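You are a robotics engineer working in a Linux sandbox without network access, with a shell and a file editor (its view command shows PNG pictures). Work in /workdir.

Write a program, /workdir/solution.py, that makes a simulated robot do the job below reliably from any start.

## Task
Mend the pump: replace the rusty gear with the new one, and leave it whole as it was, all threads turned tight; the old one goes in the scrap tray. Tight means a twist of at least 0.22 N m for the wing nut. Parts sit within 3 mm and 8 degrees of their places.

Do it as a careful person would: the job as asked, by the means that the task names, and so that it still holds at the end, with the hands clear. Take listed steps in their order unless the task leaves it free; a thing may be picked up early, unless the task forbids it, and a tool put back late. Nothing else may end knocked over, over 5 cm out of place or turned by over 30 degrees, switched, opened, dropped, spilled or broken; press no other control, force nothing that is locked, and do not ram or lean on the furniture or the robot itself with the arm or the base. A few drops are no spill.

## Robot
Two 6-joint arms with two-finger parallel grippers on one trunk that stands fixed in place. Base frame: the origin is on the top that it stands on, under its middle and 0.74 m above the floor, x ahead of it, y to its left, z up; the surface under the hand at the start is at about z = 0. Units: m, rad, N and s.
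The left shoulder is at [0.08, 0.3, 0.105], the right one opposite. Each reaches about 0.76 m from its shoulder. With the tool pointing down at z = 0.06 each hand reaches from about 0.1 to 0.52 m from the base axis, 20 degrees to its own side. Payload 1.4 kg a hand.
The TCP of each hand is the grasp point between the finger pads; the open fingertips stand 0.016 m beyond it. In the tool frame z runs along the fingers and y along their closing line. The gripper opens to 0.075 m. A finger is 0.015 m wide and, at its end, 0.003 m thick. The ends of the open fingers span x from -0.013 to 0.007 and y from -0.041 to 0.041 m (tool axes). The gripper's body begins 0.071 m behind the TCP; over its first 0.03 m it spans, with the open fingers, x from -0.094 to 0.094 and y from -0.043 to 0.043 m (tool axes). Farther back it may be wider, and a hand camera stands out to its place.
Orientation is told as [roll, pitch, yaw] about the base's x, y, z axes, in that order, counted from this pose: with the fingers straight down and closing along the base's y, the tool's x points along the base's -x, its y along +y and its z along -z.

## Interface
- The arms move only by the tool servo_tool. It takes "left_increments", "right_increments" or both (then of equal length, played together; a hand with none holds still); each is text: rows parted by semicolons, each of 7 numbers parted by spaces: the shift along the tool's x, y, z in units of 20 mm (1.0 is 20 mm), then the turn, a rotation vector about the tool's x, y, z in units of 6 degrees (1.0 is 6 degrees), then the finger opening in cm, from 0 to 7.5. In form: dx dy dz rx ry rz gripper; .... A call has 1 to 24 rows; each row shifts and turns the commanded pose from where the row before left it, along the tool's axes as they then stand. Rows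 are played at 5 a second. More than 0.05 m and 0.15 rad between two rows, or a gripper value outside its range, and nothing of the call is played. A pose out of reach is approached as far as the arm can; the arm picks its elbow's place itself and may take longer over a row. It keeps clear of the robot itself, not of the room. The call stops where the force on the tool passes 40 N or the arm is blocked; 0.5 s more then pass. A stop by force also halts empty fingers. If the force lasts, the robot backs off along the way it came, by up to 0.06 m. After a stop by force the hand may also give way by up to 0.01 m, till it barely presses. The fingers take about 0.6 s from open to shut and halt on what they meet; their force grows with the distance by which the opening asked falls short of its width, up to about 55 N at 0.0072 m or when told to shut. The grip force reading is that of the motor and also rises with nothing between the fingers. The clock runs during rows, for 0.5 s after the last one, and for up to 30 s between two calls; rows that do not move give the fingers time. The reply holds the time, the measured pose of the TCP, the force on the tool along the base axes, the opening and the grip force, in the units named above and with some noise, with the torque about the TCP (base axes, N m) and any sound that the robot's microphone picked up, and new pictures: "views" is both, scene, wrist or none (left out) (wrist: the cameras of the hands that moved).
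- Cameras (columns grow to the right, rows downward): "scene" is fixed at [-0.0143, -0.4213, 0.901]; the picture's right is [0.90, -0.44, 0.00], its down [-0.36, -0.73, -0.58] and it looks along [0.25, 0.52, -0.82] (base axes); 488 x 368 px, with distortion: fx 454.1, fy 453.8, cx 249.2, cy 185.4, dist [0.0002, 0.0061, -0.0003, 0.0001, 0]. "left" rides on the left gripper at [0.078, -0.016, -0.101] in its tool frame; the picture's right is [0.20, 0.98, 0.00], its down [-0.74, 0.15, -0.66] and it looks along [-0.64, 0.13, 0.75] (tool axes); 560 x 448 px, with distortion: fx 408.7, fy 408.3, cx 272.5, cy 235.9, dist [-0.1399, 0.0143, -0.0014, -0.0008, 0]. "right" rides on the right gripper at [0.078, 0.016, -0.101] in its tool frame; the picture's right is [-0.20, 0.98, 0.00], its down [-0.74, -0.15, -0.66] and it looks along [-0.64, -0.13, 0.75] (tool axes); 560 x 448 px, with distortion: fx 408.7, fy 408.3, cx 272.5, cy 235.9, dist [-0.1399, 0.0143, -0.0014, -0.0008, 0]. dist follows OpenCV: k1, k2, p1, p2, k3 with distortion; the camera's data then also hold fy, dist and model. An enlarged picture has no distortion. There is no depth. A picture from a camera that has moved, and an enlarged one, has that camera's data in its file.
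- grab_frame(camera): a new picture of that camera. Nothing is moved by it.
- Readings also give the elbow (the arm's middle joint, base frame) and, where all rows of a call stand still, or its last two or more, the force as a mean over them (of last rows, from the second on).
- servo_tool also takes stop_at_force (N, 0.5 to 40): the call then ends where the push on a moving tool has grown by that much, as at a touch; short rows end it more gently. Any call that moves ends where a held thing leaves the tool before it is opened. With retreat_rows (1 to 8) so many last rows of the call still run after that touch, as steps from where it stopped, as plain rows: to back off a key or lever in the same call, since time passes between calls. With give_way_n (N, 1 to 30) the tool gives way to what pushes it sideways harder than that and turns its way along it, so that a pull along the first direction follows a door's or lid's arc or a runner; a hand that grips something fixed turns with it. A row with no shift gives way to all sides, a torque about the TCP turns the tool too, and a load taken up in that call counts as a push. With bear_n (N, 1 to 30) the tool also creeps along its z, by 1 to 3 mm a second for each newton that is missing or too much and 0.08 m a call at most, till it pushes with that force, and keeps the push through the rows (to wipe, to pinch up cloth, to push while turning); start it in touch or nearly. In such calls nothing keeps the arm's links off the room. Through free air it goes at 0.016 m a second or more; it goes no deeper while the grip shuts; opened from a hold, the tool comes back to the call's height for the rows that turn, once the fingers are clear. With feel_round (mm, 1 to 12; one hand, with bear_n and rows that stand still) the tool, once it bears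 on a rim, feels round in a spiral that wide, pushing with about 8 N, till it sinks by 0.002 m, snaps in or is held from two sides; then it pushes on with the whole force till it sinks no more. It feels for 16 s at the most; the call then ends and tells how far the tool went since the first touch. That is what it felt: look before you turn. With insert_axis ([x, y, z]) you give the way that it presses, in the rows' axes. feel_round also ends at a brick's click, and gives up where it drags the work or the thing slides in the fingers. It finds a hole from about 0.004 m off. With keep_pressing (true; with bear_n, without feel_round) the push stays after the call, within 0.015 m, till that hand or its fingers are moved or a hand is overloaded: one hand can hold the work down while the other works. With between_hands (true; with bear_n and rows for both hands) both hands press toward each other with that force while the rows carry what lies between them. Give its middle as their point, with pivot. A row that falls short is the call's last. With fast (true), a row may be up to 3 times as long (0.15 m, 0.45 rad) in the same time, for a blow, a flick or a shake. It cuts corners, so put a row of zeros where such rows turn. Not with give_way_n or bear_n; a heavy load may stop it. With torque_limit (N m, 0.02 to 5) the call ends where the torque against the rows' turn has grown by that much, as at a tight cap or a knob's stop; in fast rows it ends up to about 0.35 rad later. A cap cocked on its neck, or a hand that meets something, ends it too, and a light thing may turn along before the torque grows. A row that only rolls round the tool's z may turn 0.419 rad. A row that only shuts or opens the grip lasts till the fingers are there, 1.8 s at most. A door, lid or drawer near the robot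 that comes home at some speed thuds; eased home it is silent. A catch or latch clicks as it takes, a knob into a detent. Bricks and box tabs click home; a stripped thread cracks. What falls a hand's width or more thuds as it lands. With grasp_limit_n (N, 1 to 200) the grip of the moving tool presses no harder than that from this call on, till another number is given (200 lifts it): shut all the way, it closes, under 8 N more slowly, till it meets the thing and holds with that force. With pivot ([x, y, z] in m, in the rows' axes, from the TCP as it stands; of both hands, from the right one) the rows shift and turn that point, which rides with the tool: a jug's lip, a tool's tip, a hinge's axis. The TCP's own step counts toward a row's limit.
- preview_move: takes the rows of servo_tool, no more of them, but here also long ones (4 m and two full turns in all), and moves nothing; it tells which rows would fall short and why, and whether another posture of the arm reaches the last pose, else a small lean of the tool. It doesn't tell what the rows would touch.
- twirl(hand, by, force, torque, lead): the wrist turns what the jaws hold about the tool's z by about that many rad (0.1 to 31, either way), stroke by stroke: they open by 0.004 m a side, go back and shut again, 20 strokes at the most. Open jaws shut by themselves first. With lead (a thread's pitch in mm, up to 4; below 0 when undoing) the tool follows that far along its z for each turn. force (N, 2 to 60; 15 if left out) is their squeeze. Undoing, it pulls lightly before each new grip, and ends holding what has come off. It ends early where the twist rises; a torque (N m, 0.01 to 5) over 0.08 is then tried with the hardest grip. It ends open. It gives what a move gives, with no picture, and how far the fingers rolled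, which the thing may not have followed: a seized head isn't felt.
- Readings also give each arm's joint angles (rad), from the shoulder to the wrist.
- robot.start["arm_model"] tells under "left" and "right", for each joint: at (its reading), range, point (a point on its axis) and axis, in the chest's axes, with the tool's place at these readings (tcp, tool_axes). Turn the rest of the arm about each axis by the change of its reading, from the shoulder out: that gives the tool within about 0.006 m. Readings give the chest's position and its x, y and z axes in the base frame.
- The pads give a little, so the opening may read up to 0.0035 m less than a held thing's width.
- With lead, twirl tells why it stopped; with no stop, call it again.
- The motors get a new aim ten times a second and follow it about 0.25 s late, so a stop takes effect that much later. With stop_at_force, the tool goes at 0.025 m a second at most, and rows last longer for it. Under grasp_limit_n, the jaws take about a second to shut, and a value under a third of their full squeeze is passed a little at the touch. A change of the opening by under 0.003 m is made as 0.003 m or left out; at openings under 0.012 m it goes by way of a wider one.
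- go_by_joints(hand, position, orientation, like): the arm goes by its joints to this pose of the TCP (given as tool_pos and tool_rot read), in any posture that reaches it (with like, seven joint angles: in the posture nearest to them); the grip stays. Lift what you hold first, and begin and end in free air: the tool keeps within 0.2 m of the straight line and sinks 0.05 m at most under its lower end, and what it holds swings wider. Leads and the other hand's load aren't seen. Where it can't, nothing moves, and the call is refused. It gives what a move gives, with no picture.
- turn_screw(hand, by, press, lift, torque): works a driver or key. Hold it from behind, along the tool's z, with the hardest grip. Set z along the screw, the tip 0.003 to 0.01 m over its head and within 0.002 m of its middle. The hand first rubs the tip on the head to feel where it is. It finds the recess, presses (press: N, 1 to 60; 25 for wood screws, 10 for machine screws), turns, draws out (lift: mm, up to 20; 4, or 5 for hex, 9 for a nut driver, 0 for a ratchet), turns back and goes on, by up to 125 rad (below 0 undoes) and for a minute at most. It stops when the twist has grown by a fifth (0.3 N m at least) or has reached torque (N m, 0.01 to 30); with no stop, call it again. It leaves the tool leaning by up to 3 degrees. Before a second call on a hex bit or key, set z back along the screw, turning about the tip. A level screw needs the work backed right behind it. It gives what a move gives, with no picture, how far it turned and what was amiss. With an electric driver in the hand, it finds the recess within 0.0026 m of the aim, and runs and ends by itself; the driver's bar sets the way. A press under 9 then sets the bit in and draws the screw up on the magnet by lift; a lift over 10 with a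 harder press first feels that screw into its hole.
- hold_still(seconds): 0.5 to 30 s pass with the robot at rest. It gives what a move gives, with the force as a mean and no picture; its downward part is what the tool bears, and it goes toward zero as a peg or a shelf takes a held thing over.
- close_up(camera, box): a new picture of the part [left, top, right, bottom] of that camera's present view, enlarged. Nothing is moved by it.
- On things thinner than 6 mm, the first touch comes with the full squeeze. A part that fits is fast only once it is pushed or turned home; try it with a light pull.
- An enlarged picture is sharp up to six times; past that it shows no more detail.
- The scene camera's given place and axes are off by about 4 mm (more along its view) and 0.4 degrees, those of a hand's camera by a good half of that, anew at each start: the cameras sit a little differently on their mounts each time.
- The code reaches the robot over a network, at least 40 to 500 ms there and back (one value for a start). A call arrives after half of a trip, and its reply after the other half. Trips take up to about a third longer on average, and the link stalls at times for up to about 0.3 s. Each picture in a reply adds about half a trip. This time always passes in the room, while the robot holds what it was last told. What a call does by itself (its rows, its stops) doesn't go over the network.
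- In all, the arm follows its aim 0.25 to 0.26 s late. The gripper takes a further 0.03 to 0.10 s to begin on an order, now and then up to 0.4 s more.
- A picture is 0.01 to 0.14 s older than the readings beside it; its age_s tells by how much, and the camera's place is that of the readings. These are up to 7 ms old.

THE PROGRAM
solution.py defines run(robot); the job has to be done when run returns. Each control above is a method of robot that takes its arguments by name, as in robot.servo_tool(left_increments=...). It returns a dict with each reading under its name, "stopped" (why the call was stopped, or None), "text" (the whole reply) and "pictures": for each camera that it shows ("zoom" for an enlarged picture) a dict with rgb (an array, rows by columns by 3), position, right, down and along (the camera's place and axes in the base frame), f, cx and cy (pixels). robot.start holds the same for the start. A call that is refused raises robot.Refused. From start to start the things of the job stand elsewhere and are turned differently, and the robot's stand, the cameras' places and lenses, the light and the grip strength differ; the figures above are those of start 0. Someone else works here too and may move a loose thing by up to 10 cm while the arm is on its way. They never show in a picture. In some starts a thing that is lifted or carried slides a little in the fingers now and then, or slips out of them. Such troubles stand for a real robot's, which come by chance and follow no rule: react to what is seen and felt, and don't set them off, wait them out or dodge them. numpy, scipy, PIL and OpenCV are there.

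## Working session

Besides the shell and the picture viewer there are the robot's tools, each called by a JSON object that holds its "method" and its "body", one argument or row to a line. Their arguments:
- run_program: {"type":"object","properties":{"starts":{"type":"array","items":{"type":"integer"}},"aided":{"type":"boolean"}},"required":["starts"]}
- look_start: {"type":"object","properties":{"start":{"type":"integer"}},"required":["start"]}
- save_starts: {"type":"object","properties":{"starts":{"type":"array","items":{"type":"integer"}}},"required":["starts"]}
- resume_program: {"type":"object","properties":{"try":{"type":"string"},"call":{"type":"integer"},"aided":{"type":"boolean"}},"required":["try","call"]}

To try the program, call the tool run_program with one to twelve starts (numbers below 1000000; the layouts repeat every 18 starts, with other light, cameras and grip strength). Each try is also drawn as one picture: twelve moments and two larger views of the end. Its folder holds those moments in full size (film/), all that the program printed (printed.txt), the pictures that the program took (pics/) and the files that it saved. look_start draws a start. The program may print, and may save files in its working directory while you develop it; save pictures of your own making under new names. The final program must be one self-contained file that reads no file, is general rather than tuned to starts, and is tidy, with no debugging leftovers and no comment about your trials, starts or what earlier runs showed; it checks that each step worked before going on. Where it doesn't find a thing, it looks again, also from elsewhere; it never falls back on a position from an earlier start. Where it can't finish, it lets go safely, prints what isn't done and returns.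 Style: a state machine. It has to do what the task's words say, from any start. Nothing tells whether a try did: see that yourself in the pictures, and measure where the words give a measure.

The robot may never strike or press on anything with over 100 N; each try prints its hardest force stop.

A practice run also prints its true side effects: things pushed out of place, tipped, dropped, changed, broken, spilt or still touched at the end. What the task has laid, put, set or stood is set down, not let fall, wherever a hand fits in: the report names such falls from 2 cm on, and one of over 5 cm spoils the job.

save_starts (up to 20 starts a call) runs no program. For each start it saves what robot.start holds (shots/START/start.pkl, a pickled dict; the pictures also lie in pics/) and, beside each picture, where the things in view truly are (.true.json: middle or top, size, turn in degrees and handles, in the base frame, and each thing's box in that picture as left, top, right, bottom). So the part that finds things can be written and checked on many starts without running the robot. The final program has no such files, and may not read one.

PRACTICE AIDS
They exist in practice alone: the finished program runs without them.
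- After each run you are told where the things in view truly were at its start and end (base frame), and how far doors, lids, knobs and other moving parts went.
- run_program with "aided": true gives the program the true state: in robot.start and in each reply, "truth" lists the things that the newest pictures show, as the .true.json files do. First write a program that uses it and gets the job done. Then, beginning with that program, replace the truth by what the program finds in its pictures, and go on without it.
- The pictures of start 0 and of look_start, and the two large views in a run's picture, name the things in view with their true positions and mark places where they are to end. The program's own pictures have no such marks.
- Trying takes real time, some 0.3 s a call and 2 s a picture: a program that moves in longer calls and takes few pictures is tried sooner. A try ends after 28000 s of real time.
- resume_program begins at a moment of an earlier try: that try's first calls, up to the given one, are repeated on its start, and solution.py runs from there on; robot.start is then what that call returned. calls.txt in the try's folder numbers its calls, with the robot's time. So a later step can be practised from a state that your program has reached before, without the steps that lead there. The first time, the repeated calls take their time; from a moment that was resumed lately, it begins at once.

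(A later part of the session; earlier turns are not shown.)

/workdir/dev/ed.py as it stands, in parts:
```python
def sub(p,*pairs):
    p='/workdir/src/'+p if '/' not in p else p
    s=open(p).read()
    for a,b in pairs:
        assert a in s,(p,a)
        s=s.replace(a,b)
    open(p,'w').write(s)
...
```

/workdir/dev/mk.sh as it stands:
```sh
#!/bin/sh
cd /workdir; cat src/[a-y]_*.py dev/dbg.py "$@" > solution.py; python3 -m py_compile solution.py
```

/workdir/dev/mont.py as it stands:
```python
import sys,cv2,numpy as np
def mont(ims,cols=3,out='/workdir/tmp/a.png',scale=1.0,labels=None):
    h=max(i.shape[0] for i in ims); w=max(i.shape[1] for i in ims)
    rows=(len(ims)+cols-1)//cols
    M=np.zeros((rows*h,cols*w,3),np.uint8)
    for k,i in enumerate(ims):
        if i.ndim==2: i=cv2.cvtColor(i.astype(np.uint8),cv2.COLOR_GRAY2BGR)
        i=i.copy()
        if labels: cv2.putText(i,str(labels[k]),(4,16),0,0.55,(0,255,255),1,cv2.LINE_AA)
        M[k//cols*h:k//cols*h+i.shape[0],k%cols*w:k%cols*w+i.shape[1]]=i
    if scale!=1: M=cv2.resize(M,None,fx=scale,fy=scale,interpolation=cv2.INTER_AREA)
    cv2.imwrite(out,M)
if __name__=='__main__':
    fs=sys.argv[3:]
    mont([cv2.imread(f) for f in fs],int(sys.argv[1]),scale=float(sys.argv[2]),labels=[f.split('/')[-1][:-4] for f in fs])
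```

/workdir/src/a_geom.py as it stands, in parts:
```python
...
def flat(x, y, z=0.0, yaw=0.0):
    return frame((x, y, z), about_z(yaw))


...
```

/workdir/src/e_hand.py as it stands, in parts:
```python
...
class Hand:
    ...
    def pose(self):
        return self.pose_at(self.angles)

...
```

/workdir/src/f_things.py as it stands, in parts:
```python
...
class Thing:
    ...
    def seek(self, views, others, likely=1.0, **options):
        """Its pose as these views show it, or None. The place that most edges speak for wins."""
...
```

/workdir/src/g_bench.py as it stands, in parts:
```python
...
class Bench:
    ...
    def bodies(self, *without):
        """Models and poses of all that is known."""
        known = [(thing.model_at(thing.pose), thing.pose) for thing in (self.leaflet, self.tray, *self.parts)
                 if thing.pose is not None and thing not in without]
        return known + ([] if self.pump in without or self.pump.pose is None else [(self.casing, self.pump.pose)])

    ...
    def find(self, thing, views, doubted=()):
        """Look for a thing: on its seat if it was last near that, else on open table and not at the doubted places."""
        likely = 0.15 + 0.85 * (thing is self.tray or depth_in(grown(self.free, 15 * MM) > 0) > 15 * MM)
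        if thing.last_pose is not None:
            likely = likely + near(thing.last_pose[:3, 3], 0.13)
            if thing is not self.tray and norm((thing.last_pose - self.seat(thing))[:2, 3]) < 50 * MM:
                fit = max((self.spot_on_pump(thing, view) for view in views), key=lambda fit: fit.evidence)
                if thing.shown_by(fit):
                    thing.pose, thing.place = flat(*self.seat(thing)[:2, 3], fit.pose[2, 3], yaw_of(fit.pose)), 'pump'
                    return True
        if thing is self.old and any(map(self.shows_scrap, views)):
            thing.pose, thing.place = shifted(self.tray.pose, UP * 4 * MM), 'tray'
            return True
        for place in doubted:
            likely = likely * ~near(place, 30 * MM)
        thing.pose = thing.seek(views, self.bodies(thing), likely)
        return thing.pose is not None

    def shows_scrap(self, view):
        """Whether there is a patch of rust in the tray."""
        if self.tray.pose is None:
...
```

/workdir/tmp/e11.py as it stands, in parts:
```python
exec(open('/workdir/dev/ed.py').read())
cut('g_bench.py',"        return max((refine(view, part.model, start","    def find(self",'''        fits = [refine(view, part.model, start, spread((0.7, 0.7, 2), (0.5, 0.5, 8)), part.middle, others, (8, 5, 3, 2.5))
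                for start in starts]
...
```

```bash
cd /workdir && cat tmp/pl3.py; cat dev/dv.py; cat tmp/dr1.py; cat dev/ed.py
```

```text
exec(open('/workdir/tmp/pl.py').read().split("if __name__")[0])
N=[0]; _leg=Route.leg
def leg(s,a,b): N[0]+=1; return _leg(s,a,b)
Route.leg=leg
def put(h,q): h.angles=q; h.aim=h.read=h.chain.forward(q)[0]
def go(B,h,pose,pts,name,out,stats):
    e=h.within_reach(pose); R=Route(h,B.relief(),pts); N[0]=0; t=time.process_time(); k0=R.kept(h.aimed); end=h.angles_for(e); way=R.rows(end)
    if way is None: out.append('NOWAY '+name)
    else:
        ks=''.join('012345'[np.searchsorted(Relief.MARGINS,R.kept(q),'right')] for q in way); stats.append((time.process_time()-t,len(way)))
        if '0' in ks or '1' in ks[3:-4] or len(ks)>70: out.append(name+':'+ks)
    put(h,end)
for k in [int(a) for a in sys.argv[1:]] or range(18):
    B,tt=layout(k); out=[]; stats=[]; t0=time.time()
    for h in B.hands: put(h,h.posture(*PARKED))
    for part,place in [(B.new,'pump')]*(k==2)+[(p,'table') for p in B.stack[::-1]]+[(B.old,'tray'),(B.new,'pump')]+[(p,'pump') for p in B.stack]:
        for n in range(4):
            m=B.plan(part,place); nm=part.name[:5]+'>'+place[:2]
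            if m is None: out.append('!!!%s NONE'%part.name); break
            h=m.hand; o=[x for x in B.hands if x is not h][0]
            if norm(o.aimed-o.posture(*PARKED))>.15: go(B,o,o.pose_at(o.posture(*PARKED)),hand_shell(.05),'park',out,stats)
            for hh in [.03] if part.place=='pump' else [.085,.03]: go(B,h,shifted(part.pose@m.grip,UP*hh),hand_shell(round(m.hold.opening+.002,3)),nm+' app',out,stats)
            put(h,h.angles_for(h.within_reach(B.way_out(m,part.pose,part.place)[-1]))); was=lies(part.pose); part.place='hand'
            pts=np.vstack([hand_shell(round(m.hold.thickness+.001,3)),apply(inv(m.grip),part.shell)])
            if not B.aim(m,B.relief(part)): out.append('!!!AIM '+nm); break
            go(B,h,B.way_out(m,m.goal,m.place)[-1],pts,nm+' carry',out,stats)
            part.pose,part.place=m.goal,m.place
            put(h,h.angles_for(h.within_reach(shifted(m.goal@m.grip,UP*.03))))
            if m.place!=place: out.append(nm+'*')
            if m.place==place or (was and not lies(part.pose)): break
    print(k,'%.0fs'%(time.time()-t0),'route %.0fs max %.1f rows %d'%(np.sum(stats,0)[0],np.max(stats,0)[0],np.sum(stats,0)[1]),' | '.join(out),flush=True)
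import pickle, sys, json, glob, time
for _f in sorted(glob.glob('/workdir/src/[a-y]_*.py')): exec(compile(open(_f).read(),_f,'exec'))
sys.path.insert(0,'/workdir/dev')
from mont import mont
np.set_printoptions(precision=4, suppress=True, linewidth=170)
def overlay(view,bodies,s=1,box=None,cols=((0,255,0),(255,0,255),(0,255,255),(255,255,0)),clip=True):
    im=cv2.resize(view.rgb[:,:,::-1],None,fx=s,fy=s,interpolation=cv2.INTER_CUBIC)
    for k,(m,p) in enumerate(bodies):
        o=Outline(view,m,p,bodies[:k]+bodies[k+1:],most=3000,clip=clip)
        for u in o.at(p): cv2.circle(im,tuple(np.round(((u+.5)*s-.5)*16).astype(int)),10,cols[k%len(cols)],-1,cv2.LINE_AA,4)
    if box is not None: im=im[max(0,int(box[1]*s)):int(box[3]*s),max(0,int(box[0]*s)):int(box[2]*s)]
    return im
from scipy.spatial import cKDTree
def calibrate(items,d,free,iters=5,reach=(6,4,3,2.5,2.5),dprior=3.0,verbose=True):
    """items: dicts view, build(d)->model, pose, doubt, pivot, group (shared correction in the model's outer frame), others"""
    d=dict(d); n=len(free)
    for it in items: it.setdefault('prior',it['pose'].copy())
    for k in range(iters):
        rc=reach[min(k,len(reach)-1)]
        groups={}
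        for i,it in enumerate(items): groups.setdefault(it.get('group',i),len(groups))
        N=n+6*len(groups); A=np.zeros((N,N)); b=np.zeros(N); tot=[]; done=set()
        for i,it in enumerate(items):
            v,pose=it['view'],it['pose']; ot=it.get('others',())
            o=Outline(v,it['build'](d),pose,ot,most=5000)
            if len(o)<8: continue
            off,w=o.matches(pose,rc); here=o.at(pose); c=apply(pose,it['pivot'])
            J=np.zeros((len(o),N)); g=n+6*groups[it.get('group',i)]
            for j,st in enumerate(np.eye(6)*1e-5): J[:,g+j]=((o.at(nudged(pose,st,c))-here)*o.normals).sum(1)/1e-5
            key=np.c_[here,o.normals[:,0]**2*8,o.normals[:,0]*o.normals[:,1]*16,o.owner*50,o.points*1500]
            for j,f in enumerate(free):
                e=dict(d); e[f]+=.15; o2=Outline(v,it['build'](e),pose,ot,most=5000); h2=o2.at(pose)
                dist,ix=cKDTree(np.c_[h2,o2.normals[:,0]**2*8,o2.normals[:,0]*o2.normals[:,1]*16,o2.owner*50,o2.points*1500]).query(key)
                nn=unit(o.normals+o2.normals[ix]*np.sign((o.normals*o2.normals[ix]).sum(1))[:,None])
                x=((h2[ix]-here)*nn).sum(1)/.15; J[:,j]=np.where((dist<6)&(np.abs(x)<8),x,0)
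            w=w/(1+(off/(.35*rc))**2)**2/4
            A+=J.T@(J*w[:,None]); b+=J.T@(w*off); tot.append((o.scores([pose],.8)[0],np.sqrt((w*off**2).sum()/w.sum())))
            if g not in done:
                done.add(g); S=np.diag(1/np.array(it['doubt'])**2); A[g:g+6,g:g+6]+=S
                b[g:g+6]+=S@np.r_[apply(it['prior'],it['pivot'])-c,gap(pose,it['prior'])[3:]]
        A[:n,:n]+=np.eye(n)/dprior**2; A+=np.eye(N)*1e-9
        x=np.linalg.solve(A,b)
        for j,f in enumerate(free): d[f]+=np.clip(x[j],-3,3)
        for i,it in enumerate(items):
            g=n+6*groups[it.get('group',i)]; it['pose']=nudged(it['pose'],x[g:g+6],apply(it['pose'],it['pivot']))
        if verbose: print(k,np.mean(tot,0))
    sd=np.sqrt(np.diag(np.linalg.inv(A))[:n])
    print({f:'%.2f+-%.2f'%(d[f],s) for f,s in zip(free,sd)})
    return d
def readT(r,h): return frame(r[h+'_tool_pos'],Rotation.from_euler('xyz',r[h+'_tool_rot']).as_matrix()@FINGERS_DOWN)
class Fake:
    def __init__(s,start): s.start=start
_START=pickle.load(open('/workdir/shots/1/start.pkl','rb'))
def load(run):
    d=sorted(glob.glob('/workdir/runs/'+run))[-1]; L=pickle.load(open(d+'/log.pkl','rb'))
    return [e for e in L if 'picture' in e], L[-1]
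def ev(e):
    p=dict(e['picture']); p['rgb']=cv2.imdecode(p['rgb'],1); v=View(p); v.pose=e['pose']@e['mount']; v.hidden[int(.83*v.height):]=True; hide(v,finger_model(e['width']),e['pose'],4); return v
_H=[]
def bench_of(e):
    if not _H: _H.extend(Hand(Fake(_START),s) for s in ('right','left'))
    B=Bench(_H)
    for t,(pose,place) in zip((B.pump,B.tray,*B.parts),e['things']):
        t.pose=pose
        if place: t.place=place
    return B
def crop(v,im,X,half,s):
    u=v.project(np.array(X)); x,y=int(np.clip(u[0],half,v.width-half)),int(np.clip(u[1],half,v.height-half))
    return im[int((y-half)*s):int((y+half)*s),int((x-half)*s):int((x+half)*s)]
def pair(v,model,pose,X,half=90,s=2):
    return [crop(v,cv2.resize(v.rgb[:,:,::-1],None,fx=s,fy=s,interpolation=cv2.INTER_CUBIC),X,half,s),crop(v,overlay(v,[(model,pose)],s),X,half,s)]

import builtins,gzip
def job_of(run,call=None):
    d=sorted(glob.glob('/workdir/runs/'+run))[-1]; fs=sorted(glob.glob(d+'/job*.gz'),key=lambda f:int(f.split('job')[-1].split('.')[0]))
    builtins.CLASSES=globals(); return pickle.load(gzip.open(fs[0] if call is None else d+'/job%d.pkl.gz'%call))
def show(T): return '(%.0f %.0f %.0f)'%tuple(T[:3,3]*1e3)
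exec(open('/workdir/dev/dv.py').read())
from multiprocessing import Pool
D=pickle.load(open('/workdir/tmp/drops.pkl','rb'))
def one(i):
    r,k,es=D[i]; B=bench_of(es[-1]); part=B.parts[k]; part.last_pose=es[0]['last']; part.pose=None; part.place='table'; vs=[ev(e) for e in es]
    B.free[:]=True; X,tilt,yaw=es[0]['drop']; vis=sum(bool(v.shows(v.project(X),12)) for v in vs); t=time.process_time()
    if not vis: return None
    ok=B.find(part,vs); t=time.process_time()-t
    if not ok: return i,'%d %s %s t%d vis%d NONE'%(i,r,part.name[:7],tilt,vis),None,False
    e=(apply(part.pose,part.middle)-X)*1e3; te=tilt_of(part.pose)/DEG; dt=min(abs(te-tilt),abs(180-te-tilt) if k in(2,4,5) else 999)
    return i,'%d %s %s t%d vis%d z%.0f: err %s tilt %.0f %s %.0fs'%(i,r,part.name[:7],tilt,vis,X[2]*1e3,np.round(e).astype(int),te,part.place[0],t),part.pose,norm(e)<5.5 and dt<8
if __name__=='__main__':
    ids=[i for i in range(len(D)) if len(sys.argv)<2 or str(D[i][1]) in sys.argv[1]]
    with Pool(2) as p: R=[x for x in p.map(one,ids,1) if x]
    pickle.dump(R,open('/workdir/tmp/dr1.pkl','wb'))
    print('good',sum(x[3] for x in R),'of',len(R),'max time',max([int(x[1].split()[-1][:-1]) for x in R if x[2] is not None]))
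    for x in sorted(R,key=lambda x:D[x[0]][1]):
        if not x[3]: print(x[1])

def sub(p,*pairs):
    p='/workdir/src/'+p if '/' not in p else p
    s=open(p).read()
    for a,b in pairs:
        assert a in s,(p,a)
        s=s.replace(a,b)
    open(p,'w').write(s)
def cut(p,a,b,new):
    p='/workdir/src/'+p if '/' not in p else p
    s=open(p).read(); i=s.index(a); j=s.index(b,i); open(p,'w').write(s[:i]+new+s[j:])
```

```bash
cd /workdir && export OMP_NUM_THREADS=1 && python3 - <<'EOF'
exec(open('dev/ed.py').read())
sub('g_bench.py',("""        thing.pose = thing.seek(views, self.bodies(thing), likely)
        return thing.pose is not None
""","""        thing.pose = thing.seek(views, self.bodies(thing), likely)
        if thing is self.plate and thing.pose is not None and thing.pose[:3, 0] @ thing.last_pose[:3, 0] < 0:
            thing.pose = thing.pose @ flat(0, 0, 0, np.pi)
        return thing.pose is not None
"""))
EOF
./dev/mk.sh && (python3 tmp/pl3.py 0 1 2 3 4 5 6 7 8 > tmp/o1.txt 2>&1 & python3 tmp/pl3.py 9 10 11 12 13 14 15 16 17 > tmp/o2.txt 2>&1; wait); cut -c1-400 tmp/o1.txt tmp/o2.txt
```

```text
Traceback (most recent call last):
  File "/workdir/tmp/pl3.py", line 14, in <module>
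    B,tt=layout(k); out=[]; stats=[]; t0=time.time()
         ~~~~~~^^^
  File "<string>", line 22, in layout
AttributeError: 'Bench' object has no attribute 'heights'
Traceback (most recent call last):
  File "/workdir/tmp/pl3.py", line 14, in <module>
    B,tt=layout(k); out=[]; stats=[]; t0=time.time()
         ~~~~~~^^^
  File "<string>", line 22, in layout
AttributeError: 'Bench' object has no attribute 'heights'
```

```bash
cd /workdir && cat tmp/pl.py; cat tmp/sv2.py
```

```text
exec(open('/workdir/dev/dv.py').read())
class Fake:
    def __init__(s,start): s.start=start
def show(T): return '(%.0f %.0f %.0f)'%tuple(T[:3,3]*1e3)
def layout(k):
    """bench from truth; free map from boxes"""
    S=pickle.load(open(f'shots/{k}/start.pkl','rb')); tt={}
    for f in glob.glob(f'shots/{k}/pics/*.true.json'):
        for t in json.load(open(f))['things']: tt[t['name']]=t
    hands=[Hand(Fake(S),s) for s in ('right','left')]; B=Bench(hands)
    for h in hands: h.errors[:]=0
    c=tt['pump cover']; B.pump.pose=flat(*c['centre'][:2],0,c['yaw']*DEG)
    for p in B.parts: p.pose=B.seat(p)
    G={0:(.066,-.141),1:(.252,.019),2:(.305,-.041),3:(.186,.187),4:(.161,.139),5:(.172,.055),6:(.435,.035),7:(.163,.101),8:(.22,.186),9:(.348,.054),10:(.175,.214),11:(.202,-.006),12:(.37,-.225),13:(.429,.023),14:(.297,-.082),15:(.093,.064),16:(.105,.079),17:(.385,-.01)}[k]
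    B.new.pose=flat(*G,0,.3)
    if k==2:
        r=B.new.rests[1][0]; B.new.pose=flat(*G,0,GY)@shifted(r,-apply(r,B.new.middle)*(1,1,0))
    t=tt['scrap tray']; B.tray.pose=flat(*t['centre'][:2],0,t['yaw']*DEG)
    t=tt['pump leaflet']; B.leaflet.pose=flat(*t['centre'][:2],0,t['yaw']*DEG)
    others=[([solid(box(-t['size'][0]*500,t['size'][0]*500,-t['size'][1]*500,t['size'][1]*500),0,10,BLACK)],flat(*t['centre'][:2],0,t['yaw']*DEG)) for n,t in tt.items() if n in('pump leaflet','gear block','wiper roll')]
    others+=[([solid(box(-35,35,-100,100),0,10,BLACK)],flat(.06,y,0)) for y in (-.3,.3)]
    B.free=(B.heights(others)==0)&(GRID[...,0]>-.06)&(abs(GRID[...,1])<.6)
    return B,tt
GY=-21*DEG
if __name__=='__main__':
  for k in [int(a) for a in sys.argv[1:]] or range(18):
    B,tt=layout(k); out=[]; t0=time.time()
    for part,place in [(p,'table') for p in B.stack[::-1]]+[(B.old,'tray'),(B.new,'pump')]+[(p,'pump') for p in B.stack]:
        for n in range(4):
            m=B.plan(part,place)
            if m is None: out.append('!!!%s NONE'%part.name); break
            T=part.pose@m.grip; T2=m.goal@m.grip; ch=m.hand.chain
            out.append('%s%s:%s l%.0f h%.0f>%.0f%s'%(part.name.split()[0][:3],'' if m.place==place else '*',m.hand.side[0].upper(),np.arctan2(m.grip[0,2]*m.grip[1,1]-m.grip[1,2]*m.grip[0,1],-m.grip[2,2])/DEG,wrap(heading(T)-ch.bearing(T[:3,3]))/DEG,wrap(heading(T2)-ch.bearing(T2[:3,3]))/DEG,show(m.goal) if m.place=='table' else ''))
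            part.pose,part.place=m.goal,m.place
            if m.place==place: break
    print(k,'%.0fs'%(time.time()-t0),' | '.join(o for o in out if len(sys.argv)>1 or '*' in o or '!' in o or o[:3] in('rus','new')),flush=True)
exec(open('/workdir/dev/dv.py').read())
def mk(p,pose,mount,w):
    v=View(p); v.pose=pose@mount; v.hidden[int(.83*v.height):]=True; hide(v,finger_model(w),pose,4); return v
_spot=Thing.spot; tr=[]
def spot(s,*a,**k):
    f=_spot(s,*a,**k); tr.append(f); return f
Thing.spot=spot
def cases():
    for f in sorted(glob.glob('tmp/sv??.pkl')):
        D=pickle.load(open(f,'rb')); yield f[6:8],D['P'],D['tt'],[mk(*x) for x in D['views']]
    for k in (54,55,56,58,60,66,67,71):
        L,last=load('015_start%d'%k); S=[e for e in L if e['state']=='survey']
        yield k,S[-1]['things'][0][0],last['first'],[ev(e) for e in S]
H=[Hand(Fake(_START),s) for s in ('right','left')]
for i,(k,P,tt,views) in enumerate(cases()):
    if i%2!=int(sys.argv[1]): continue
    B=Bench(H); B.pump.pose=P
    for v in views: B.note_table(v)
    for p in (B.old,*B.stack): p.pose=B.seat(p)
    off=(P[:3,3]-tt['pump cover']['centre'])[:2]; B.find(B.tray,views); tr.clear(); t=time.time(); th=B.new
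    true=np.array(tt['new gear']['centre'])[:2]+off
    def er(T): return norm(apply(T,th.middle)[:2]-true)*1e3
    ok=B.find(th,views); out='%s %s %.1fs '%(k,'%.0f%s'%(er(th.pose),'L'*lies(th.pose)) if ok else 'NONE',time.time()-t)
    out+=' '.join('%.2f/%d:%.0f%s'%(f.score,f.edges,er(f.pose),'L'*lies(f.pose)) for f in tr if f.score>.25)
    tr.clear(); ok=B.find(th,views,[np.r_[true,0]]); out+=' || '+('FALSE ' if ok else '')+' '.join('%.2f/%d:%.0f%s'%(f.score,f.edges,er(f.pose),'L'*lies(f.pose)) for f in tr if f.score>.28)
    print(out,flush=True)
```

```bash
cd /workdir && export OMP_NUM_THREADS=1 && sed -i 's/B.heights(others)/heights_of(others)/; s/r=B.new.rests\[1\]\[0\]; B.new.pose=flat(\*G,0,GY)@shifted(r,-apply(r,B.new.middle)\*(1,1,0))/B.new.pose=flat(*G,0,GY)@B.new.rests[1]/' tmp/pl.py && (python3 tmp/pl3.py 0 1 2 3 4 5 6 7 8 > tmp/o1.txt 2>&1 & python3 tmp/pl3.py 9 10 11 12 13 14 15 16 17 > tmp/o2.txt 2>&1; wait); cut -c1-400 tmp/o1.txt tmp/o2.txt
```

```text
0 32s route 21s max 2.4 rows 843 
1 17s route 11s max 1.3 rows 725 
2 59s route 37s max 4.6 rows 827 new g>pu* | new g>pu*
3 17s route 10s max 1.1 rows 676 
4 28s route 18s max 1.7 rows 623 
5 27s route 15s max 2.2 rows 712 
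6 26s route 15s max 1.4 rows 641 
7 33s route 19s max 2.1 rows 689 
8 29s route 18s max 1.6 rows 689 
9 35s route 21s max 2.2 rows 647 
10 26s route 15s max 1.4 rows 627 
11 26s route 14s max 2.0 rows 699 
12 31s route 18s max 1.1 rows 824 
13 37s route 21s max 1.8 rows 701 
14 32s route 19s max 2.8 rows 680 
15 16s route 9s max 0.9 rows 701 
16 25s route 15s max 2.0 rows 713 
17 34s route 21s max 1.9 rows 694 
```

```bash
cd /workdir && ./dev/mk.sh && rm -rf src_bak4 && cp -r src src_bak4
```

```text
(no output)
```

{"method": "run_program", "body": {
  "starts": [120,121,122,123,124,125,126,127,128,129,130,131],
  "aided": true
}}

```text
start 120: the program ran to its end; ended at 1 s after 1 calls; force stops 0; side effects: none; picture: runs/018_start120/film.png
truly, at the start (base frame, m): new gear middle [0.37, -0.225, 0.033], turned 119.0 degrees; wear plate middle [0.34, 0.02, 0.059], turned -90.0 degrees; pump cover middle [0.34, 0.02, 0.077], turned -90.0 degrees; thick washer middle [0.34, 0.082, 0.089], turned -90.0 degrees; thick washer middle [0.34, -0.042, 0.089], turned -90.0 degrees; wing nut middle [0.34, 0.082, 0.104], turned -90.0 degrees; wing nut middle [0.34, -0.042, 0.104], turned -90.0 degrees; scrap top [0.165, 0.014, 0.004], turned 122.0 degrees; gear block middle [0.26, -0.245, 0.013], turned -90.0 degrees; pump leaflet middle [0.55, 0.137, 0.133], turned -82.0 degrees; wiper roll middle [0.64, 0.52, 0.095], turned -90.0 degrees; scrap tray middle [0.165, 0.014, 0.018], turned 122.0 degrees
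truly, at the end (base frame, m): new gear middle [0.37, -0.225, 0.033], turned 119.0 degrees; wear plate middle [0.34, 0.02, 0.059], turned -90.0 degrees; pump cover middle [0.34, 0.02, 0.077], turned -90.0 degrees; thick washer middle [0.34, 0.082, 0.089], turned -90.0 degrees; thick washer middle [0.34, -0.042, 0.089], turned -90.0 degrees; wing nut middle [0.34, 0.082, 0.104], turned -90.0 degrees; wing nut middle [0.34, -0.042, 0.104], turned -90.0 degrees; scrap top [0.165, 0.014, 0.004], turned 122.0 degrees; gear block middle [0.26, -0.245, 0.013], turned -90.0 degrees; pump leaflet middle [0.55, 0.137, 0.133], turned -82.0 degrees; wiper roll middle [0.64, 0.52, 0.095], turned -90.0 degrees; scrap tray middle [0.165, 0.014, 0.018], turned 122.0 degrees
 ~~~~~~~~~~^^^^^^^^^^^^^^^^^^^^^^^^^^
  File "solution.py", line 963, in leads
    tones, seen, behind = unfold(view, ground + self.level, others)
                          ~~~~~~^^^^^^^^^^^^^^^^^^^^^^^^^^^^^^^^^^^
  File "solution.py", line 903, in unfold
    distance, behind[seen], _ = cast(view, others, unit(points[seen]))
                                ~~~~^^^^^^^^^^^^^^^^^^^^^^^^^^^^^^^^^^
  File "solution.py", line 258, in cast
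    return distance, tones, face
                            ^^^^
UnboundLocalError: cannot access local variable 'face' where it is not associated with a value

start 121: the program ran to its end; ended at 1 s after 1 calls; force stops 0; side effects: none; picture: runs/018_start121/film.png
truly, at the start (base frame, m): drive gear middle [0.336, 0.067, 0.058], turned -135.0 degrees; new gear middle [0.429, 0.023, 0.033], turned -29.0 degrees; wear plate middle [0.325, 0.057, 0.059], turned -135.0 degrees; pump cover middle [0.325, 0.057, 0.077], turned -135.0 degrees; thick washer middle [0.369, 0.1, 0.089], turned -135.0 degrees; thick washer middle [0.281, 0.013, 0.089], turned -135.0 degrees; wing nut middle [0.369, 0.1, 0.104], turned -135.0 degrees; wing nut middle [0.281, 0.013, 0.104], turned -135.0 degrees; scrap top [0.256, -0.12, 0.004], turned -4.0 degrees; scrap tray middle [0.256, -0.12, 0.018], turned -4.0 degrees; pump leaflet middle [0.534, -0.145, 0.133], turned -135.0 degrees; gear block middle [0.081, -0.074, 0.013], turned -135.0 degrees
truly, at the end (base frame, m): drive gear middle [0.336, 0.067, 0.058], turned -135.0 degrees; new gear middle [0.429, 0.023, 0.033], turned -29.0 degrees; wear plate middle [0.325, 0.057, 0.059], turned -135.0 degrees; pump cover middle [0.325, 0.057, 0.077], turned -135.0 degrees; thick washer middle [0.369, 0.1, 0.089], turned -135.0 degrees; thick washer middle [0.281, 0.013, 0.089], turned -135.0 degrees; wing nut middle [0.369, 0.1, 0.104], turned -135.0 degrees; wing nut middle [0.281, 0.013, 0.104], turned -135.0 degrees; scrap top [0.256, -0.12, 0.004], turned -4.0 degrees; scrap tray middle [0.256, -0.12, 0.018], turned -4.0 degrees; pump leaflet middle [0.534, -0.145, 0.133], turned -135.0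 degrees; gear block middle [0.081, -0.074, 0.013], turned -135.0 degrees
 ~~~~~~~~~~^^^^^^^^^^^^^^^^^^^^^^^^^^
  File "solution.py", line 963, in leads
    tones, seen, behind = unfold(view, ground + self.level, others)
                          ~~~~~~^^^^^^^^^^^^^^^^^^^^^^^^^^^^^^^^^^^
  File "solution.py", line 903, in unfold
    distance, behind[seen], _ = cast(view, others, unit(points[seen]))
                                ~~~~^^^^^^^^^^^^^^^^^^^^^^^^^^^^^^^^^^
  File "solution.py", line 258, in cast
    return distance, tones, face
                            ^^^^
UnboundLocalError: cannot access local variable 'face' where it is not associated with a value

start 122: the program ran to its end; ended at 1 s after 1 calls; force stops 0; side effects: none; picture: runs/018_start122/film.png
truly, at the start (base frame, m): drive gear middle [0.29, 0.085, 0.058], turned -90.0 degrees; new gear middle [0.297, -0.082, 0.033], turned 160.0 degrees; wear plate middle [0.29, 0.07, 0.059], turned -90.0 degrees; pump cover middle [0.29, 0.07, 0.077], turned -90.0 degrees; thick washer middle [0.29, 0.132, 0.089], turned -90.0 degrees; thick washer middle [0.29, 0.008, 0.089], turned -90.0 degrees; wing nut middle [0.29, 0.132, 0.104], turned -90.0 degrees; wing nut middle [0.29, 0.008, 0.104], turned -90.0 degrees; pump leaflet middle [0.482, 0.18, 0.133], turned -88.0 degrees; scrap tray middle [0.353, -0.206, 0.018], turned -92.0 degrees; gear block middle [0.21, -0.195, 0.013], turned -90.0 degrees; wiper roll middle [0.59, 0.57, 0.095], turned -90.0 degrees
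truly, at the end (base frame, m): drive gear middle [0.29, 0.085, 0.058], turned -90.0 degrees; new gear middle [0.297, -0.082, 0.033], turned 160.0 degrees; wear plate middle [0.29, 0.07, 0.059], turned -90.0 degrees; pump cover middle [0.29, 0.07, 0.077], turned -90.0 degrees; thick washer middle [0.29, 0.132, 0.089], turned -90.0 degrees; thick washer middle [0.29, 0.008, 0.089], turned -90.0 degrees; wing nut middle [0.29, 0.132, 0.104], turned -90.0 degrees; wing nut middle [0.29, 0.008, 0.104], turned -90.0 degrees; pump leaflet middle [0.482, 0.18, 0.133], turned -88.0 degrees; scrap tray middle [0.353, -0.206, 0.018], turned -92.0 degrees; gear block middle [0.21, -0.195, 0.013], turned -90.0 degrees; wiper roll middle [0.59, 0.57, 0.095], turned -90.0 degrees
 ~~~~~~~~~~^^^^^^^^^^^^^^^^^^^^^^^^^^
  File "solution.py", line 963, in leads
    tones, seen, behind = unfold(view, ground + self.level, others)
                          ~~~~~~^^^^^^^^^^^^^^^^^^^^^^^^^^^^^^^^^^^
  File "solution.py", line 903, in unfold
    distance, behind[seen], _ = cast(view, others, unit(points[seen]))
                                ~~~~^^^^^^^^^^^^^^^^^^^^^^^^^^^^^^^^^^
  File "solution.py", line 258, in cast
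    return distance, tones, face
                            ^^^^
UnboundLocalError: cannot access local variable 'face' where it is not associated with a value

start 123: the program ran to its end; ended at 1 s after 1 calls; force stops 0; side effects: none; picture: runs/018_start123/film.png
truly, at the start (base frame, m): drive gear middle [0.34, 0.135, 0.058], turned -90.0 degrees; new gear middle [0.093, 0.064, 0.033], turned 132.0 degrees; wear plate middle [0.34, 0.12, 0.059], turned -90.0 degrees; pump cover middle [0.34, 0.12, 0.077], turned -90.0 degrees; thick washer middle [0.34, 0.182, 0.089], turned -90.0 degrees; thick washer middle [0.34, 0.058, 0.089], turned -90.0 degrees; wing nut middle [0.34, 0.182, 0.104], turned -90.0 degrees; wing nut middle [0.34, 0.058, 0.104], turned -90.0 degrees; scrap top [0.441, -0.138, 0.004], turned -111.0 degrees; pump leaflet middle [0.558, 0.209, 0.133], turned -103.0 degrees; scrap tray middle [0.441, -0.138, 0.018], turned -111.0 degrees; gear block middle [0.26, -0.145, 0.013], turned -90.0 degrees; wiper roll middle [0.64, 0.62, 0.095], turned -90.0 degrees
truly, at the end (base frame, m): drive gear middle [0.34, 0.135, 0.058], turned -90.0 degrees; new gear middle [0.093, 0.064, 0.033], turned 132.0 degrees; wear plate middle [0.34, 0.12, 0.059], turned -90.0 degrees; pump cover middle [0.34, 0.12, 0.077], turned -90.0 degrees; thick washer middle [0.34, 0.182, 0.089], turned -90.0 degrees; thick washer middle [0.34, 0.058, 0.089], turned -90.0 degrees; wing nut middle [0.34, 0.182, 0.104], turned -90.0 degrees; wing nut middle [0.34, 0.058, 0.104], turned -90.0 degrees; scrap top [0.441, -0.138, 0.004], turned -111.0 degrees; pump leaflet middle [0.558, 0.209, 0.133], turned -103.0 degrees; scrap tray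 middle [0.441, -0.138, 0.018], turned -111.0 degrees; gear block middle [0.26, -0.145, 0.013], turned -90.0 degrees; wiper roll middle [0.64, 0.62, 0.095], turned -90.0 degrees
 ~~~~~~~~~~^^^^^^^^^^^^^^^^^^^^^^^^^^
  File "solution.py", line 963, in leads
    tones, seen, behind = unfold(view, ground + self.level, others)
                          ~~~~~~^^^^^^^^^^^^^^^^^^^^^^^^^^^^^^^^^^^
  File "solution.py", line 903, in unfold
    distance, behind[seen], _ = cast(view, others, unit(points[seen]))
                                ~~~~^^^^^^^^^^^^^^^^^^^^^^^^^^^^^^^^^^
  File "solution.py", line 258, in cast
    return distance, tones, face
                            ^^^^
UnboundLocalError: cannot access local variable 'face' where it is not associated with a value

start 124: the program ran to its end; ended at 0 s after 1 calls; force stops 0; side effects: none; picture: runs/018_start124/film.png
truly, at the start (base frame, m): drive gear middle [0.34, 0.135, 0.058], turned -90.0 degrees; new gear middle [0.105, 0.079, 0.033], turned 86.0 degrees; wear plate middle [0.34, 0.12, 0.059], turned -90.0 degrees; pump cover middle [0.34, 0.12, 0.077], turned -90.0 degrees; thick washer middle [0.34, 0.182, 0.089], turned -90.0 degrees; thick washer middle [0.34, 0.058, 0.089], turned -90.0 degrees; wing nut middle [0.34, 0.182, 0.104], turned -90.0 degrees; wing nut middle [0.34, 0.058, 0.104], turned -90.0 degrees; scrap top [0.438, -0.13, 0.004], turned -79.0 degrees; pump leaflet middle [0.543, 0.232, 0.133], turned -97.0 degrees; scrap tray middle [0.438, -0.13, 0.018], turned -79.0 degrees; gear block middle [0.26, -0.145, 0.013], turned -90.0 degrees; wiper roll middle [0.64, 0.62, 0.095], turned -90.0 degrees
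truly, at the end (base frame, m): drive gear middle [0.34, 0.135, 0.058], turned -90.0 degrees; new gear middle [0.105, 0.079, 0.033], turned 86.0 degrees; wear plate middle [0.34, 0.12, 0.059], turned -90.0 degrees; pump cover middle [0.34, 0.12, 0.077], turned -90.0 degrees; thick washer middle [0.34, 0.182, 0.089], turned -90.0 degrees; thick washer middle [0.34, 0.058, 0.089], turned -90.0 degrees; wing nut middle [0.34, 0.182, 0.104], turned -90.0 degrees; wing nut middle [0.34, 0.058, 0.104], turned -90.0 degrees; scrap top [0.438, -0.13, 0.004], turned -79.0 degrees; pump leaflet middle [0.543, 0.232, 0.133], turned -97.0 degrees; scrap tray middle [0.438, -0.13, 0.018], turned -79.0 degrees; gear block middle [0.26, -0.145, 0.013], turned -90.0 degrees; wiper roll middle [0.64, 0.62, 0.095], turned -90.0 degrees
 ~~~~~~~~~~^^^^^^^^^^^^^^^^^^^^^^^^^^
  File "solution.py", line 963, in leads
    tones, seen, behind = unfold(view, ground + self.level, others)
                          ~~~~~~^^^^^^^^^^^^^^^^^^^^^^^^^^^^^^^^^^^
  File "solution.py", line 903, in unfold
    distance, behind[seen], _ = cast(view, others, unit(points[seen]))
                                ~~~~^^^^^^^^^^^^^^^^^^^^^^^^^^^^^^^^^^
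  File "solution.py", line 258, in cast
    return distance, tones, face
                            ^^^^
UnboundLocalError: cannot access local variable 'face' where it is not associated with a value

start 125: the program ran to its end; ended at 0 s after 1 calls; force stops 0; side effects: none; picture: runs/018_start125/film.png
truly, at the start (base frame, m): drive gear middle [0.29, 0.085, 0.058], turned -90.0 degrees; new gear middle [0.385, -0.01, 0.033], turned 82.0 degrees; wear plate middle [0.29, 0.07, 0.059], turned -90.0 degrees; pump cover middle [0.29, 0.07, 0.077], turned -90.0 degrees; thick washer middle [0.29, 0.132, 0.089], turned -90.0 degrees; thick washer middle [0.29, 0.008, 0.089], turned -90.0 degrees; wing nut middle [0.29, 0.132, 0.104], turned -90.0 degrees; wing nut middle [0.29, 0.008, 0.104], turned -90.0 degrees; scrap top [0.344, -0.18, 0.004], turned -111.0 degrees; scrap tray middle [0.344, -0.18, 0.018], turned -111.0 degrees; gear block middle [0.21, -0.195, 0.013], turned -90.0 degrees; pump leaflet middle [0.586, -0.018, 0.133], turned -92.0 degrees; wiper roll middle [0.59, 0.57, 0.095], turned -90.0 degrees
truly, at the end (base frame, m): drive gear middle [0.29, 0.085, 0.058], turned -90.0 degrees; new gear middle [0.385, -0.01, 0.033], turned 82.0 degrees; wear plate middle [0.29, 0.07, 0.059], turned -90.0 degrees; pump cover middle [0.29, 0.07, 0.077], turned -90.0 degrees; thick washer middle [0.29, 0.132, 0.089], turned -90.0 degrees; thick washer middle [0.29, 0.008, 0.089], turned -90.0 degrees; wing nut middle [0.29, 0.132, 0.104], turned -90.0 degrees; wing nut middle [0.29, 0.008, 0.104], turned -90.0 degrees; scrap top [0.344, -0.18, 0.004], turned -111.0 degrees; scrap tray middle [0.344, -0.18, 0.018],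 turned -111.0 degrees; gear block middle [0.21, -0.195, 0.013], turned -90.0 degrees; pump leaflet middle [0.586, -0.018, 0.133], turned -92.0 degrees; wiper roll middle [0.59, 0.57, 0.095], turned -90.0 degrees
 ~~~~~~~~~~^^^^^^^^^^^^^^^^^^^^^^^^^^
  File "solution.py", line 963, in leads
    tones, seen, behind = unfold(view, ground + self.level, others)
                          ~~~~~~^^^^^^^^^^^^^^^^^^^^^^^^^^^^^^^^^^^
  File "solution.py", line 903, in unfold
    distance, behind[seen], _ = cast(view, others, unit(points[seen]))
                                ~~~~^^^^^^^^^^^^^^^^^^^^^^^^^^^^^^^^^^
  File "solution.py", line 258, in cast
    return distance, tones, face
                            ^^^^
UnboundLocalError: cannot access local variable 'face' where it is not associated with a value

start 126: the program ran to its end; ended at 1 s after 1 calls; force stops 0; side effects: none; picture: runs/018_start126/film.png
truly, at the start (base frame, m): drive gear middle [0.24, 0.135, 0.058], turned -90.0 degrees; new gear middle [0.066, -0.141, 0.033], turned -76.0 degrees; wear plate middle [0.24, 0.12, 0.059], turned -90.0 degrees; pump cover middle [0.24, 0.12, 0.077], turned -90.0 degrees; thick washer middle [0.24, 0.182, 0.089], turned -90.0 degrees; thick washer middle [0.24, 0.058, 0.089], turned -90.0 degrees; wing nut middle [0.24, 0.182, 0.104], turned -90.0 degrees; wing nut middle [0.24, 0.058, 0.104], turned -90.0 degrees; scrap top [0.377, -0.161, 0.004], turned -117.0 degrees; pump leaflet middle [0.447, 0.208, 0.133], turned -81.0 degrees; scrap tray middle [0.377, -0.161, 0.018], turned -117.0 degrees; gear block middle [0.16, -0.145, 0.013], turned -90.0 degrees; wiper roll middle [0.54, 0.62, 0.095], turned -90.0 degrees
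truly, at the end (base frame, m): drive gear middle [0.24, 0.135, 0.058], turned -90.0 degrees; new gear middle [0.066, -0.141, 0.033], turned -76.0 degrees; wear plate middle [0.24, 0.12, 0.059], turned -90.0 degrees; pump cover middle [0.24, 0.12, 0.077], turned -90.0 degrees; thick washer middle [0.24, 0.182, 0.089], turned -90.0 degrees; thick washer middle [0.24, 0.058, 0.089], turned -90.0 degrees; wing nut middle [0.24, 0.182, 0.104], turned -90.0 degrees; wing nut middle [0.24, 0.058, 0.104], turned -90.0 degrees; scrap top [0.377, -0.161, 0.004], turned -117.0 degrees; pump leaflet middle [0.447, 0.208, 0.133], turned -81.0 degrees; scrap tray middle [0.377, -0.161, 0.018], turned -117.0 degrees; gear block middle [0.16, -0.145, 0.013], turned -90.0 degrees; wiper roll middle [0.54, 0.62, 0.095], turned -90.0 degrees
 ~~~~~~~~~~^^^^^^^^^^^^^^^^^^^^^^^^^^
  File "solution.py", line 963, in leads
    tones, seen, behind = unfold(view, ground + self.level, others)
                          ~~~~~~^^^^^^^^^^^^^^^^^^^^^^^^^^^^^^^^^^^
  File "solution.py", line 903, in unfold
    distance, behind[seen], _ = cast(view, others, unit(points[seen]))
                                ~~~~^^^^^^^^^^^^^^^^^^^^^^^^^^^^^^^^^^
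  File "solution.py", line 258, in cast
    return distance, tones, face
                            ^^^^
UnboundLocalError: cannot access local variable 'face' where it is not associated with a value

start 127: the program ran to its end; ended at 1 s after 1 calls; force stops 0; side effects: none; picture: runs/018_start127/film.png
truly, at the start (base frame, m): new gear middle [0.252, 0.019, 0.033], turned 174.0 degrees; wear plate middle [0.34, 0.12, 0.059], turned -90.0 degrees; pump cover middle [0.34, 0.12, 0.077], turned -90.0 degrees; thick washer middle [0.34, 0.182, 0.089], turned -90.0 degrees; thick washer middle [0.34, 0.058, 0.089], turned -90.0 degrees; wing nut middle [0.34, 0.182, 0.104], turned -90.0 degrees; wing nut middle [0.34, 0.058, 0.104], turned -90.0 degrees; scrap top [0.41, -0.156, 0.004], turned -93.0 degrees; scrap tray middle [0.41, -0.156, 0.018], turned -93.0 degrees; gear block middle [0.26, -0.145, 0.013], turned -90.0 degrees; pump leaflet middle [0.64, 0.008, 0.133], turned -88.0 degrees; wiper roll middle [0.64, 0.62, 0.095], turned -90.0 degrees
truly, at the end (base frame, m): new gear middle [0.252, 0.019, 0.033], turned 174.0 degrees; wear plate middle [0.34, 0.12, 0.059], turned -90.0 degrees; pump cover middle [0.34, 0.12, 0.077], turned -90.0 degrees; thick washer middle [0.34, 0.182, 0.089], turned -90.0 degrees; thick washer middle [0.34, 0.058, 0.089], turned -90.0 degrees; wing nut middle [0.34, 0.182, 0.104], turned -90.0 degrees; wing nut middle [0.34, 0.058, 0.104], turned -90.0 degrees; scrap top [0.41, -0.156, 0.004], turned -93.0 degrees; scrap tray middle [0.41, -0.156, 0.018], turned -93.0 degrees; gear block middle [0.26, -0.145, 0.013], turned -90.0 degrees; pump leaflet middle [0.64, 0.008, 0.133],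 turned -88.0 degrees; wiper roll middle [0.64, 0.62, 0.095], turned -90.0 degrees
 ~~~~~~~~~~^^^^^^^^^^^^^^^^^^^^^^^^^^
  File "solution.py", line 963, in leads
    tones, seen, behind = unfold(view, ground + self.level, others)
                          ~~~~~~^^^^^^^^^^^^^^^^^^^^^^^^^^^^^^^^^^^
  File "solution.py", line 903, in unfold
    distance, behind[seen], _ = cast(view, others, unit(points[seen]))
                                ~~~~^^^^^^^^^^^^^^^^^^^^^^^^^^^^^^^^^^
  File "solution.py", line 258, in cast
    return distance, tones, face
                            ^^^^
UnboundLocalError: cannot access local variable 'face' where it is not associated with a value

start 128: the program ran to its end; ended at 1 s after 1 calls; force stops 0; side effects: none; picture: runs/018_start128/film.png
truly, at the start (base frame, m): drive gear middle [0.34, 0.235, 0.058], turned -90.0 degrees; wear plate middle [0.34, 0.22, 0.059], turned -90.0 degrees; pump cover middle [0.34, 0.22, 0.077], turned -90.0 degrees; thick washer middle [0.34, 0.282, 0.089], turned -90.0 degrees; thick washer middle [0.34, 0.158, 0.089], turned -90.0 degrees; wing nut middle [0.34, 0.282, 0.104], turned -90.0 degrees; wing nut middle [0.34, 0.158, 0.104], turned -90.0 degrees; pump leaflet middle [0.594, 0.219, 0.133], turned -85.0 degrees; gear block middle [0.224, -0.052, 0.013], turned -101.0 degrees
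truly, at the end (base frame, m): drive gear middle [0.34, 0.235, 0.058], turned -90.0 degrees; wear plate middle [0.34, 0.22, 0.059], turned -90.0 degrees; pump cover middle [0.34, 0.22, 0.077], turned -90.0 degrees; thick washer middle [0.34, 0.282, 0.089], turned -90.0 degrees; thick washer middle [0.34, 0.158, 0.089], turned -90.0 degrees; wing nut middle [0.34, 0.282, 0.104], turned -90.0 degrees; wing nut middle [0.34, 0.158, 0.104], turned -90.0 degrees; pump leaflet middle [0.594, 0.219, 0.133], turned -85.0 degrees; gear block middle [0.224, -0.052, 0.013], turned -101.0 degrees
 ~~~~~~~~~~^^^^^^^^^^^^^^^^^^^^^^^^^^
  File "solution.py", line 963, in leads
    tones, seen, behind = unfold(view, ground + self.level, others)
                          ~~~~~~^^^^^^^^^^^^^^^^^^^^^^^^^^^^^^^^^^^
  File "solution.py", line 903, in unfold
    distance, behind[seen], _ = cast(view, others, unit(points[seen]))
                                ~~~~^^^^^^^^^^^^^^^^^^^^^^^^^^^^^^^^^^
  File "solution.py", line 258, in cast
    return distance, tones, face
                            ^^^^
UnboundLocalError: cannot access local variable 'face' where it is not associated with a value

start 129: the program ran to its end; ended at 1 s after 1 calls; force stops 0; side effects: none; picture: runs/018_start129/film.png
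truly, at the start (base frame, m): drive gear middle [0.34, 0.135, 0.058], turned -90.0 degrees; new gear middle [0.186, 0.187, 0.033], turned 130.0 degrees; wear plate middle [0.34, 0.12, 0.059], turned -90.0 degrees; pump cover middle [0.34, 0.12, 0.077], turned -90.0 degrees; thick washer middle [0.34, 0.182, 0.089], turned -90.0 degrees; thick washer middle [0.34, 0.058, 0.089], turned -90.0 degrees; wing nut middle [0.34, 0.182, 0.104], turned -90.0 degrees; wing nut middle [0.34, 0.058, 0.104], turned -90.0 degrees; scrap top [0.421, -0.149, 0.004], turned -63.0 degrees; pump leaflet middle [0.552, 0.201, 0.133], turned -100.0 degrees; scrap tray middle [0.421, -0.149, 0.018], turned -63.0 degrees; gear block middle [0.26, -0.145, 0.013], turned -90.0 degrees; wiper roll middle [0.64, 0.62, 0.095], turned -90.0 degrees
truly, at the end (base frame, m): drive gear middle [0.34, 0.135, 0.058], turned -90.0 degrees; new gear middle [0.186, 0.187, 0.033], turned 130.0 degrees; wear plate middle [0.34, 0.12, 0.059], turned -90.0 degrees; pump cover middle [0.34, 0.12, 0.077], turned -90.0 degrees; thick washer middle [0.34, 0.182, 0.089], turned -90.0 degrees; thick washer middle [0.34, 0.058, 0.089], turned -90.0 degrees; wing nut middle [0.34, 0.182, 0.104], turned -90.0 degrees; wing nut middle [0.34, 0.058, 0.104], turned -90.0 degrees; scrap top [0.421, -0.149, 0.004], turned -63.0 degrees; pump leaflet middle [0.552, 0.201, 0.133], turned -100.0 degrees; scrap tray middle [0.421, -0.149, 0.018], turned -63.0 degrees; gear block middle [0.26, -0.145, 0.013], turned -90.0 degrees; wiper roll middle [0.64, 0.62, 0.095], turned -90.0 degrees
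 ~~~~~~~~~~^^^^^^^^^^^^^^^^^^^^^^^^^^
  File "solution.py", line 963, in leads
    tones, seen, behind = unfold(view, ground + self.level, others)
                          ~~~~~~^^^^^^^^^^^^^^^^^^^^^^^^^^^^^^^^^^^
  File "solution.py", line 903, in unfold
    distance, behind[seen], _ = cast(view, others, unit(points[seen]))
                                ~~~~^^^^^^^^^^^^^^^^^^^^^^^^^^^^^^^^^^
  File "solution.py", line 258, in cast
    return distance, tones, face
                            ^^^^
UnboundLocalError: cannot access local variable 'face' where it is not associated with a value

start 130: the program ran to its end; ended at 1 s after 1 calls; force stops 0; side effects: none; picture: runs/018_start130/film.png
truly, at the start (base frame, m): new gear middle [0.161, 0.139, 0.033], turned 154.0 degrees; wear plate middle [0.34, 0.17, 0.059], turned -90.0 degrees; pump cover middle [0.34, 0.17, 0.077], turned -90.0 degrees; thick washer middle [0.34, 0.232, 0.089], turned -90.0 degrees; thick washer middle [0.34, 0.108, 0.089], turned -90.0 degrees; wing nut middle [0.34, 0.232, 0.104], turned -90.0 degrees; wing nut middle [0.34, 0.108, 0.104], turned -90.0 degrees; scrap top [0.404, -0.135, 0.004], turned -84.0 degrees; pump leaflet middle [0.576, 0.283, 0.133], turned -108.0 degrees; scrap tray middle [0.404, -0.135, 0.018], turned -84.0 degrees; gear block middle [0.26, -0.095, 0.013], turned -90.0 degrees; wiper roll middle [0.64, 0.67, 0.095], turned -90.0 degrees
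truly, at the end (base frame, m): new gear middle [0.161, 0.139, 0.033], turned 154.0 degrees; wear plate middle [0.34, 0.17, 0.059], turned -90.0 degrees; pump cover middle [0.34, 0.17, 0.077], turned -90.0 degrees; thick washer middle [0.34, 0.232, 0.089], turned -90.0 degrees; thick washer middle [0.34, 0.108, 0.089], turned -90.0 degrees; wing nut middle [0.34, 0.232, 0.104], turned -90.0 degrees; wing nut middle [0.34, 0.108, 0.104], turned -90.0 degrees; scrap top [0.404, -0.135, 0.004], turned -84.0 degrees; pump leaflet middle [0.576, 0.283, 0.133], turned -108.0 degrees; scrap tray middle [0.404, -0.135, 0.018], turned -84.0 degrees; gear block middle [0.26, -0.095, 0.013], turned -90.0 degrees; wiper roll middle [0.64, 0.67, 0.095], turned -90.0 degrees
 ~~~~~~~~~~^^^^^^^^^^^^^^^^^^^^^^^^^^
  File "solution.py", line 963, in leads
    tones, seen, behind = unfold(view, ground + self.level, others)
                          ~~~~~~^^^^^^^^^^^^^^^^^^^^^^^^^^^^^^^^^^^
  File "solution.py", line 903, in unfold
    distance, behind[seen], _ = cast(view, others, unit(points[seen]))
                                ~~~~^^^^^^^^^^^^^^^^^^^^^^^^^^^^^^^^^^
  File "solution.py", line 258, in cast
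    return distance, tones, face
                            ^^^^
UnboundLocalError: cannot access local variable 'face' where it is not associated with a value

start 131: the program ran to its end; ended at 1 s after 1 calls; force stops 0; side effects: none; picture: runs/018_start131/film.png
truly, at the start (base frame, m): drive gear middle [0.29, 0.085, 0.058], turned -90.0 degrees; new gear middle [0.172, 0.055, 0.033], turned 0.0 degrees; wear plate middle [0.29, 0.07, 0.059], turned -90.0 degrees; pump cover middle [0.29, 0.07, 0.077], turned -90.0 degrees; thick washer middle [0.29, 0.132, 0.089], turned -90.0 degrees; thick washer middle [0.29, 0.008, 0.089], turned -90.0 degrees; wing nut middle [0.29, 0.132, 0.104], turned -90.0 degrees; wing nut middle [0.29, 0.008, 0.104], turned -90.0 degrees; scrap top [0.364, -0.15, 0.004], turned -100.0 degrees; pump leaflet middle [0.509, 0.182, 0.133], turned -86.0 degrees; scrap tray middle [0.364, -0.15, 0.018], turned -100.0 degrees; gear block middle [0.21, -0.195, 0.013], turned -90.0 degrees; wiper roll middle [0.59, 0.57, 0.095], turned -90.0 degrees
truly, at the end (base frame, m): drive gear middle [0.29, 0.085, 0.058], turned -90.0 degrees; new gear middle [0.172, 0.055, 0.033], turned 0.0 degrees; wear plate middle [0.29, 0.07, 0.059], turned -90.0 degrees; pump cover middle [0.29, 0.07, 0.077], turned -90.0 degrees; thick washer middle [0.29, 0.132, 0.089], turned -90.0 degrees; thick washer middle [0.29, 0.008, 0.089], turned -90.0 degrees; wing nut middle [0.29, 0.132, 0.104], turned -90.0 degrees; wing nut middle [0.29, 0.008, 0.104], turned -90.0 degrees; scrap top [0.364, -0.15, 0.004], turned -100.0 degrees; pump leaflet middle [0.509, 0.182, 0.133], turned -86.0 degrees; scrap tray middle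 [0.364, -0.15, 0.018], turned -100.0 degrees; gear block middle [0.21, -0.195, 0.013], turned -90.0 degrees; wiper roll middle [0.59, 0.57, 0.095], turned -90.0 degrees
 ~~~~~~~~~~^^^^^^^^^^^^^^^^^^^^^^^^^^
  File "solution.py", line 963, in leads
    tones, seen, behind = unfold(view, ground + self.level, others)
                          ~~~~~~^^^^^^^^^^^^^^^^^^^^^^^^^^^^^^^^^^^
  File "solution.py", line 903, in unfold
    distance, behind[seen], _ = cast(view, others, unit(points[seen]))
                                ~~~~^^^^^^^^^^^^^^^^^^^^^^^^^^^^^^^^^^
  File "solution.py", line 258, in cast
    return distance, tones, face
                            ^^^^
UnboundLocalError: cannot access local variable 'face' where it is not associated with a value
```

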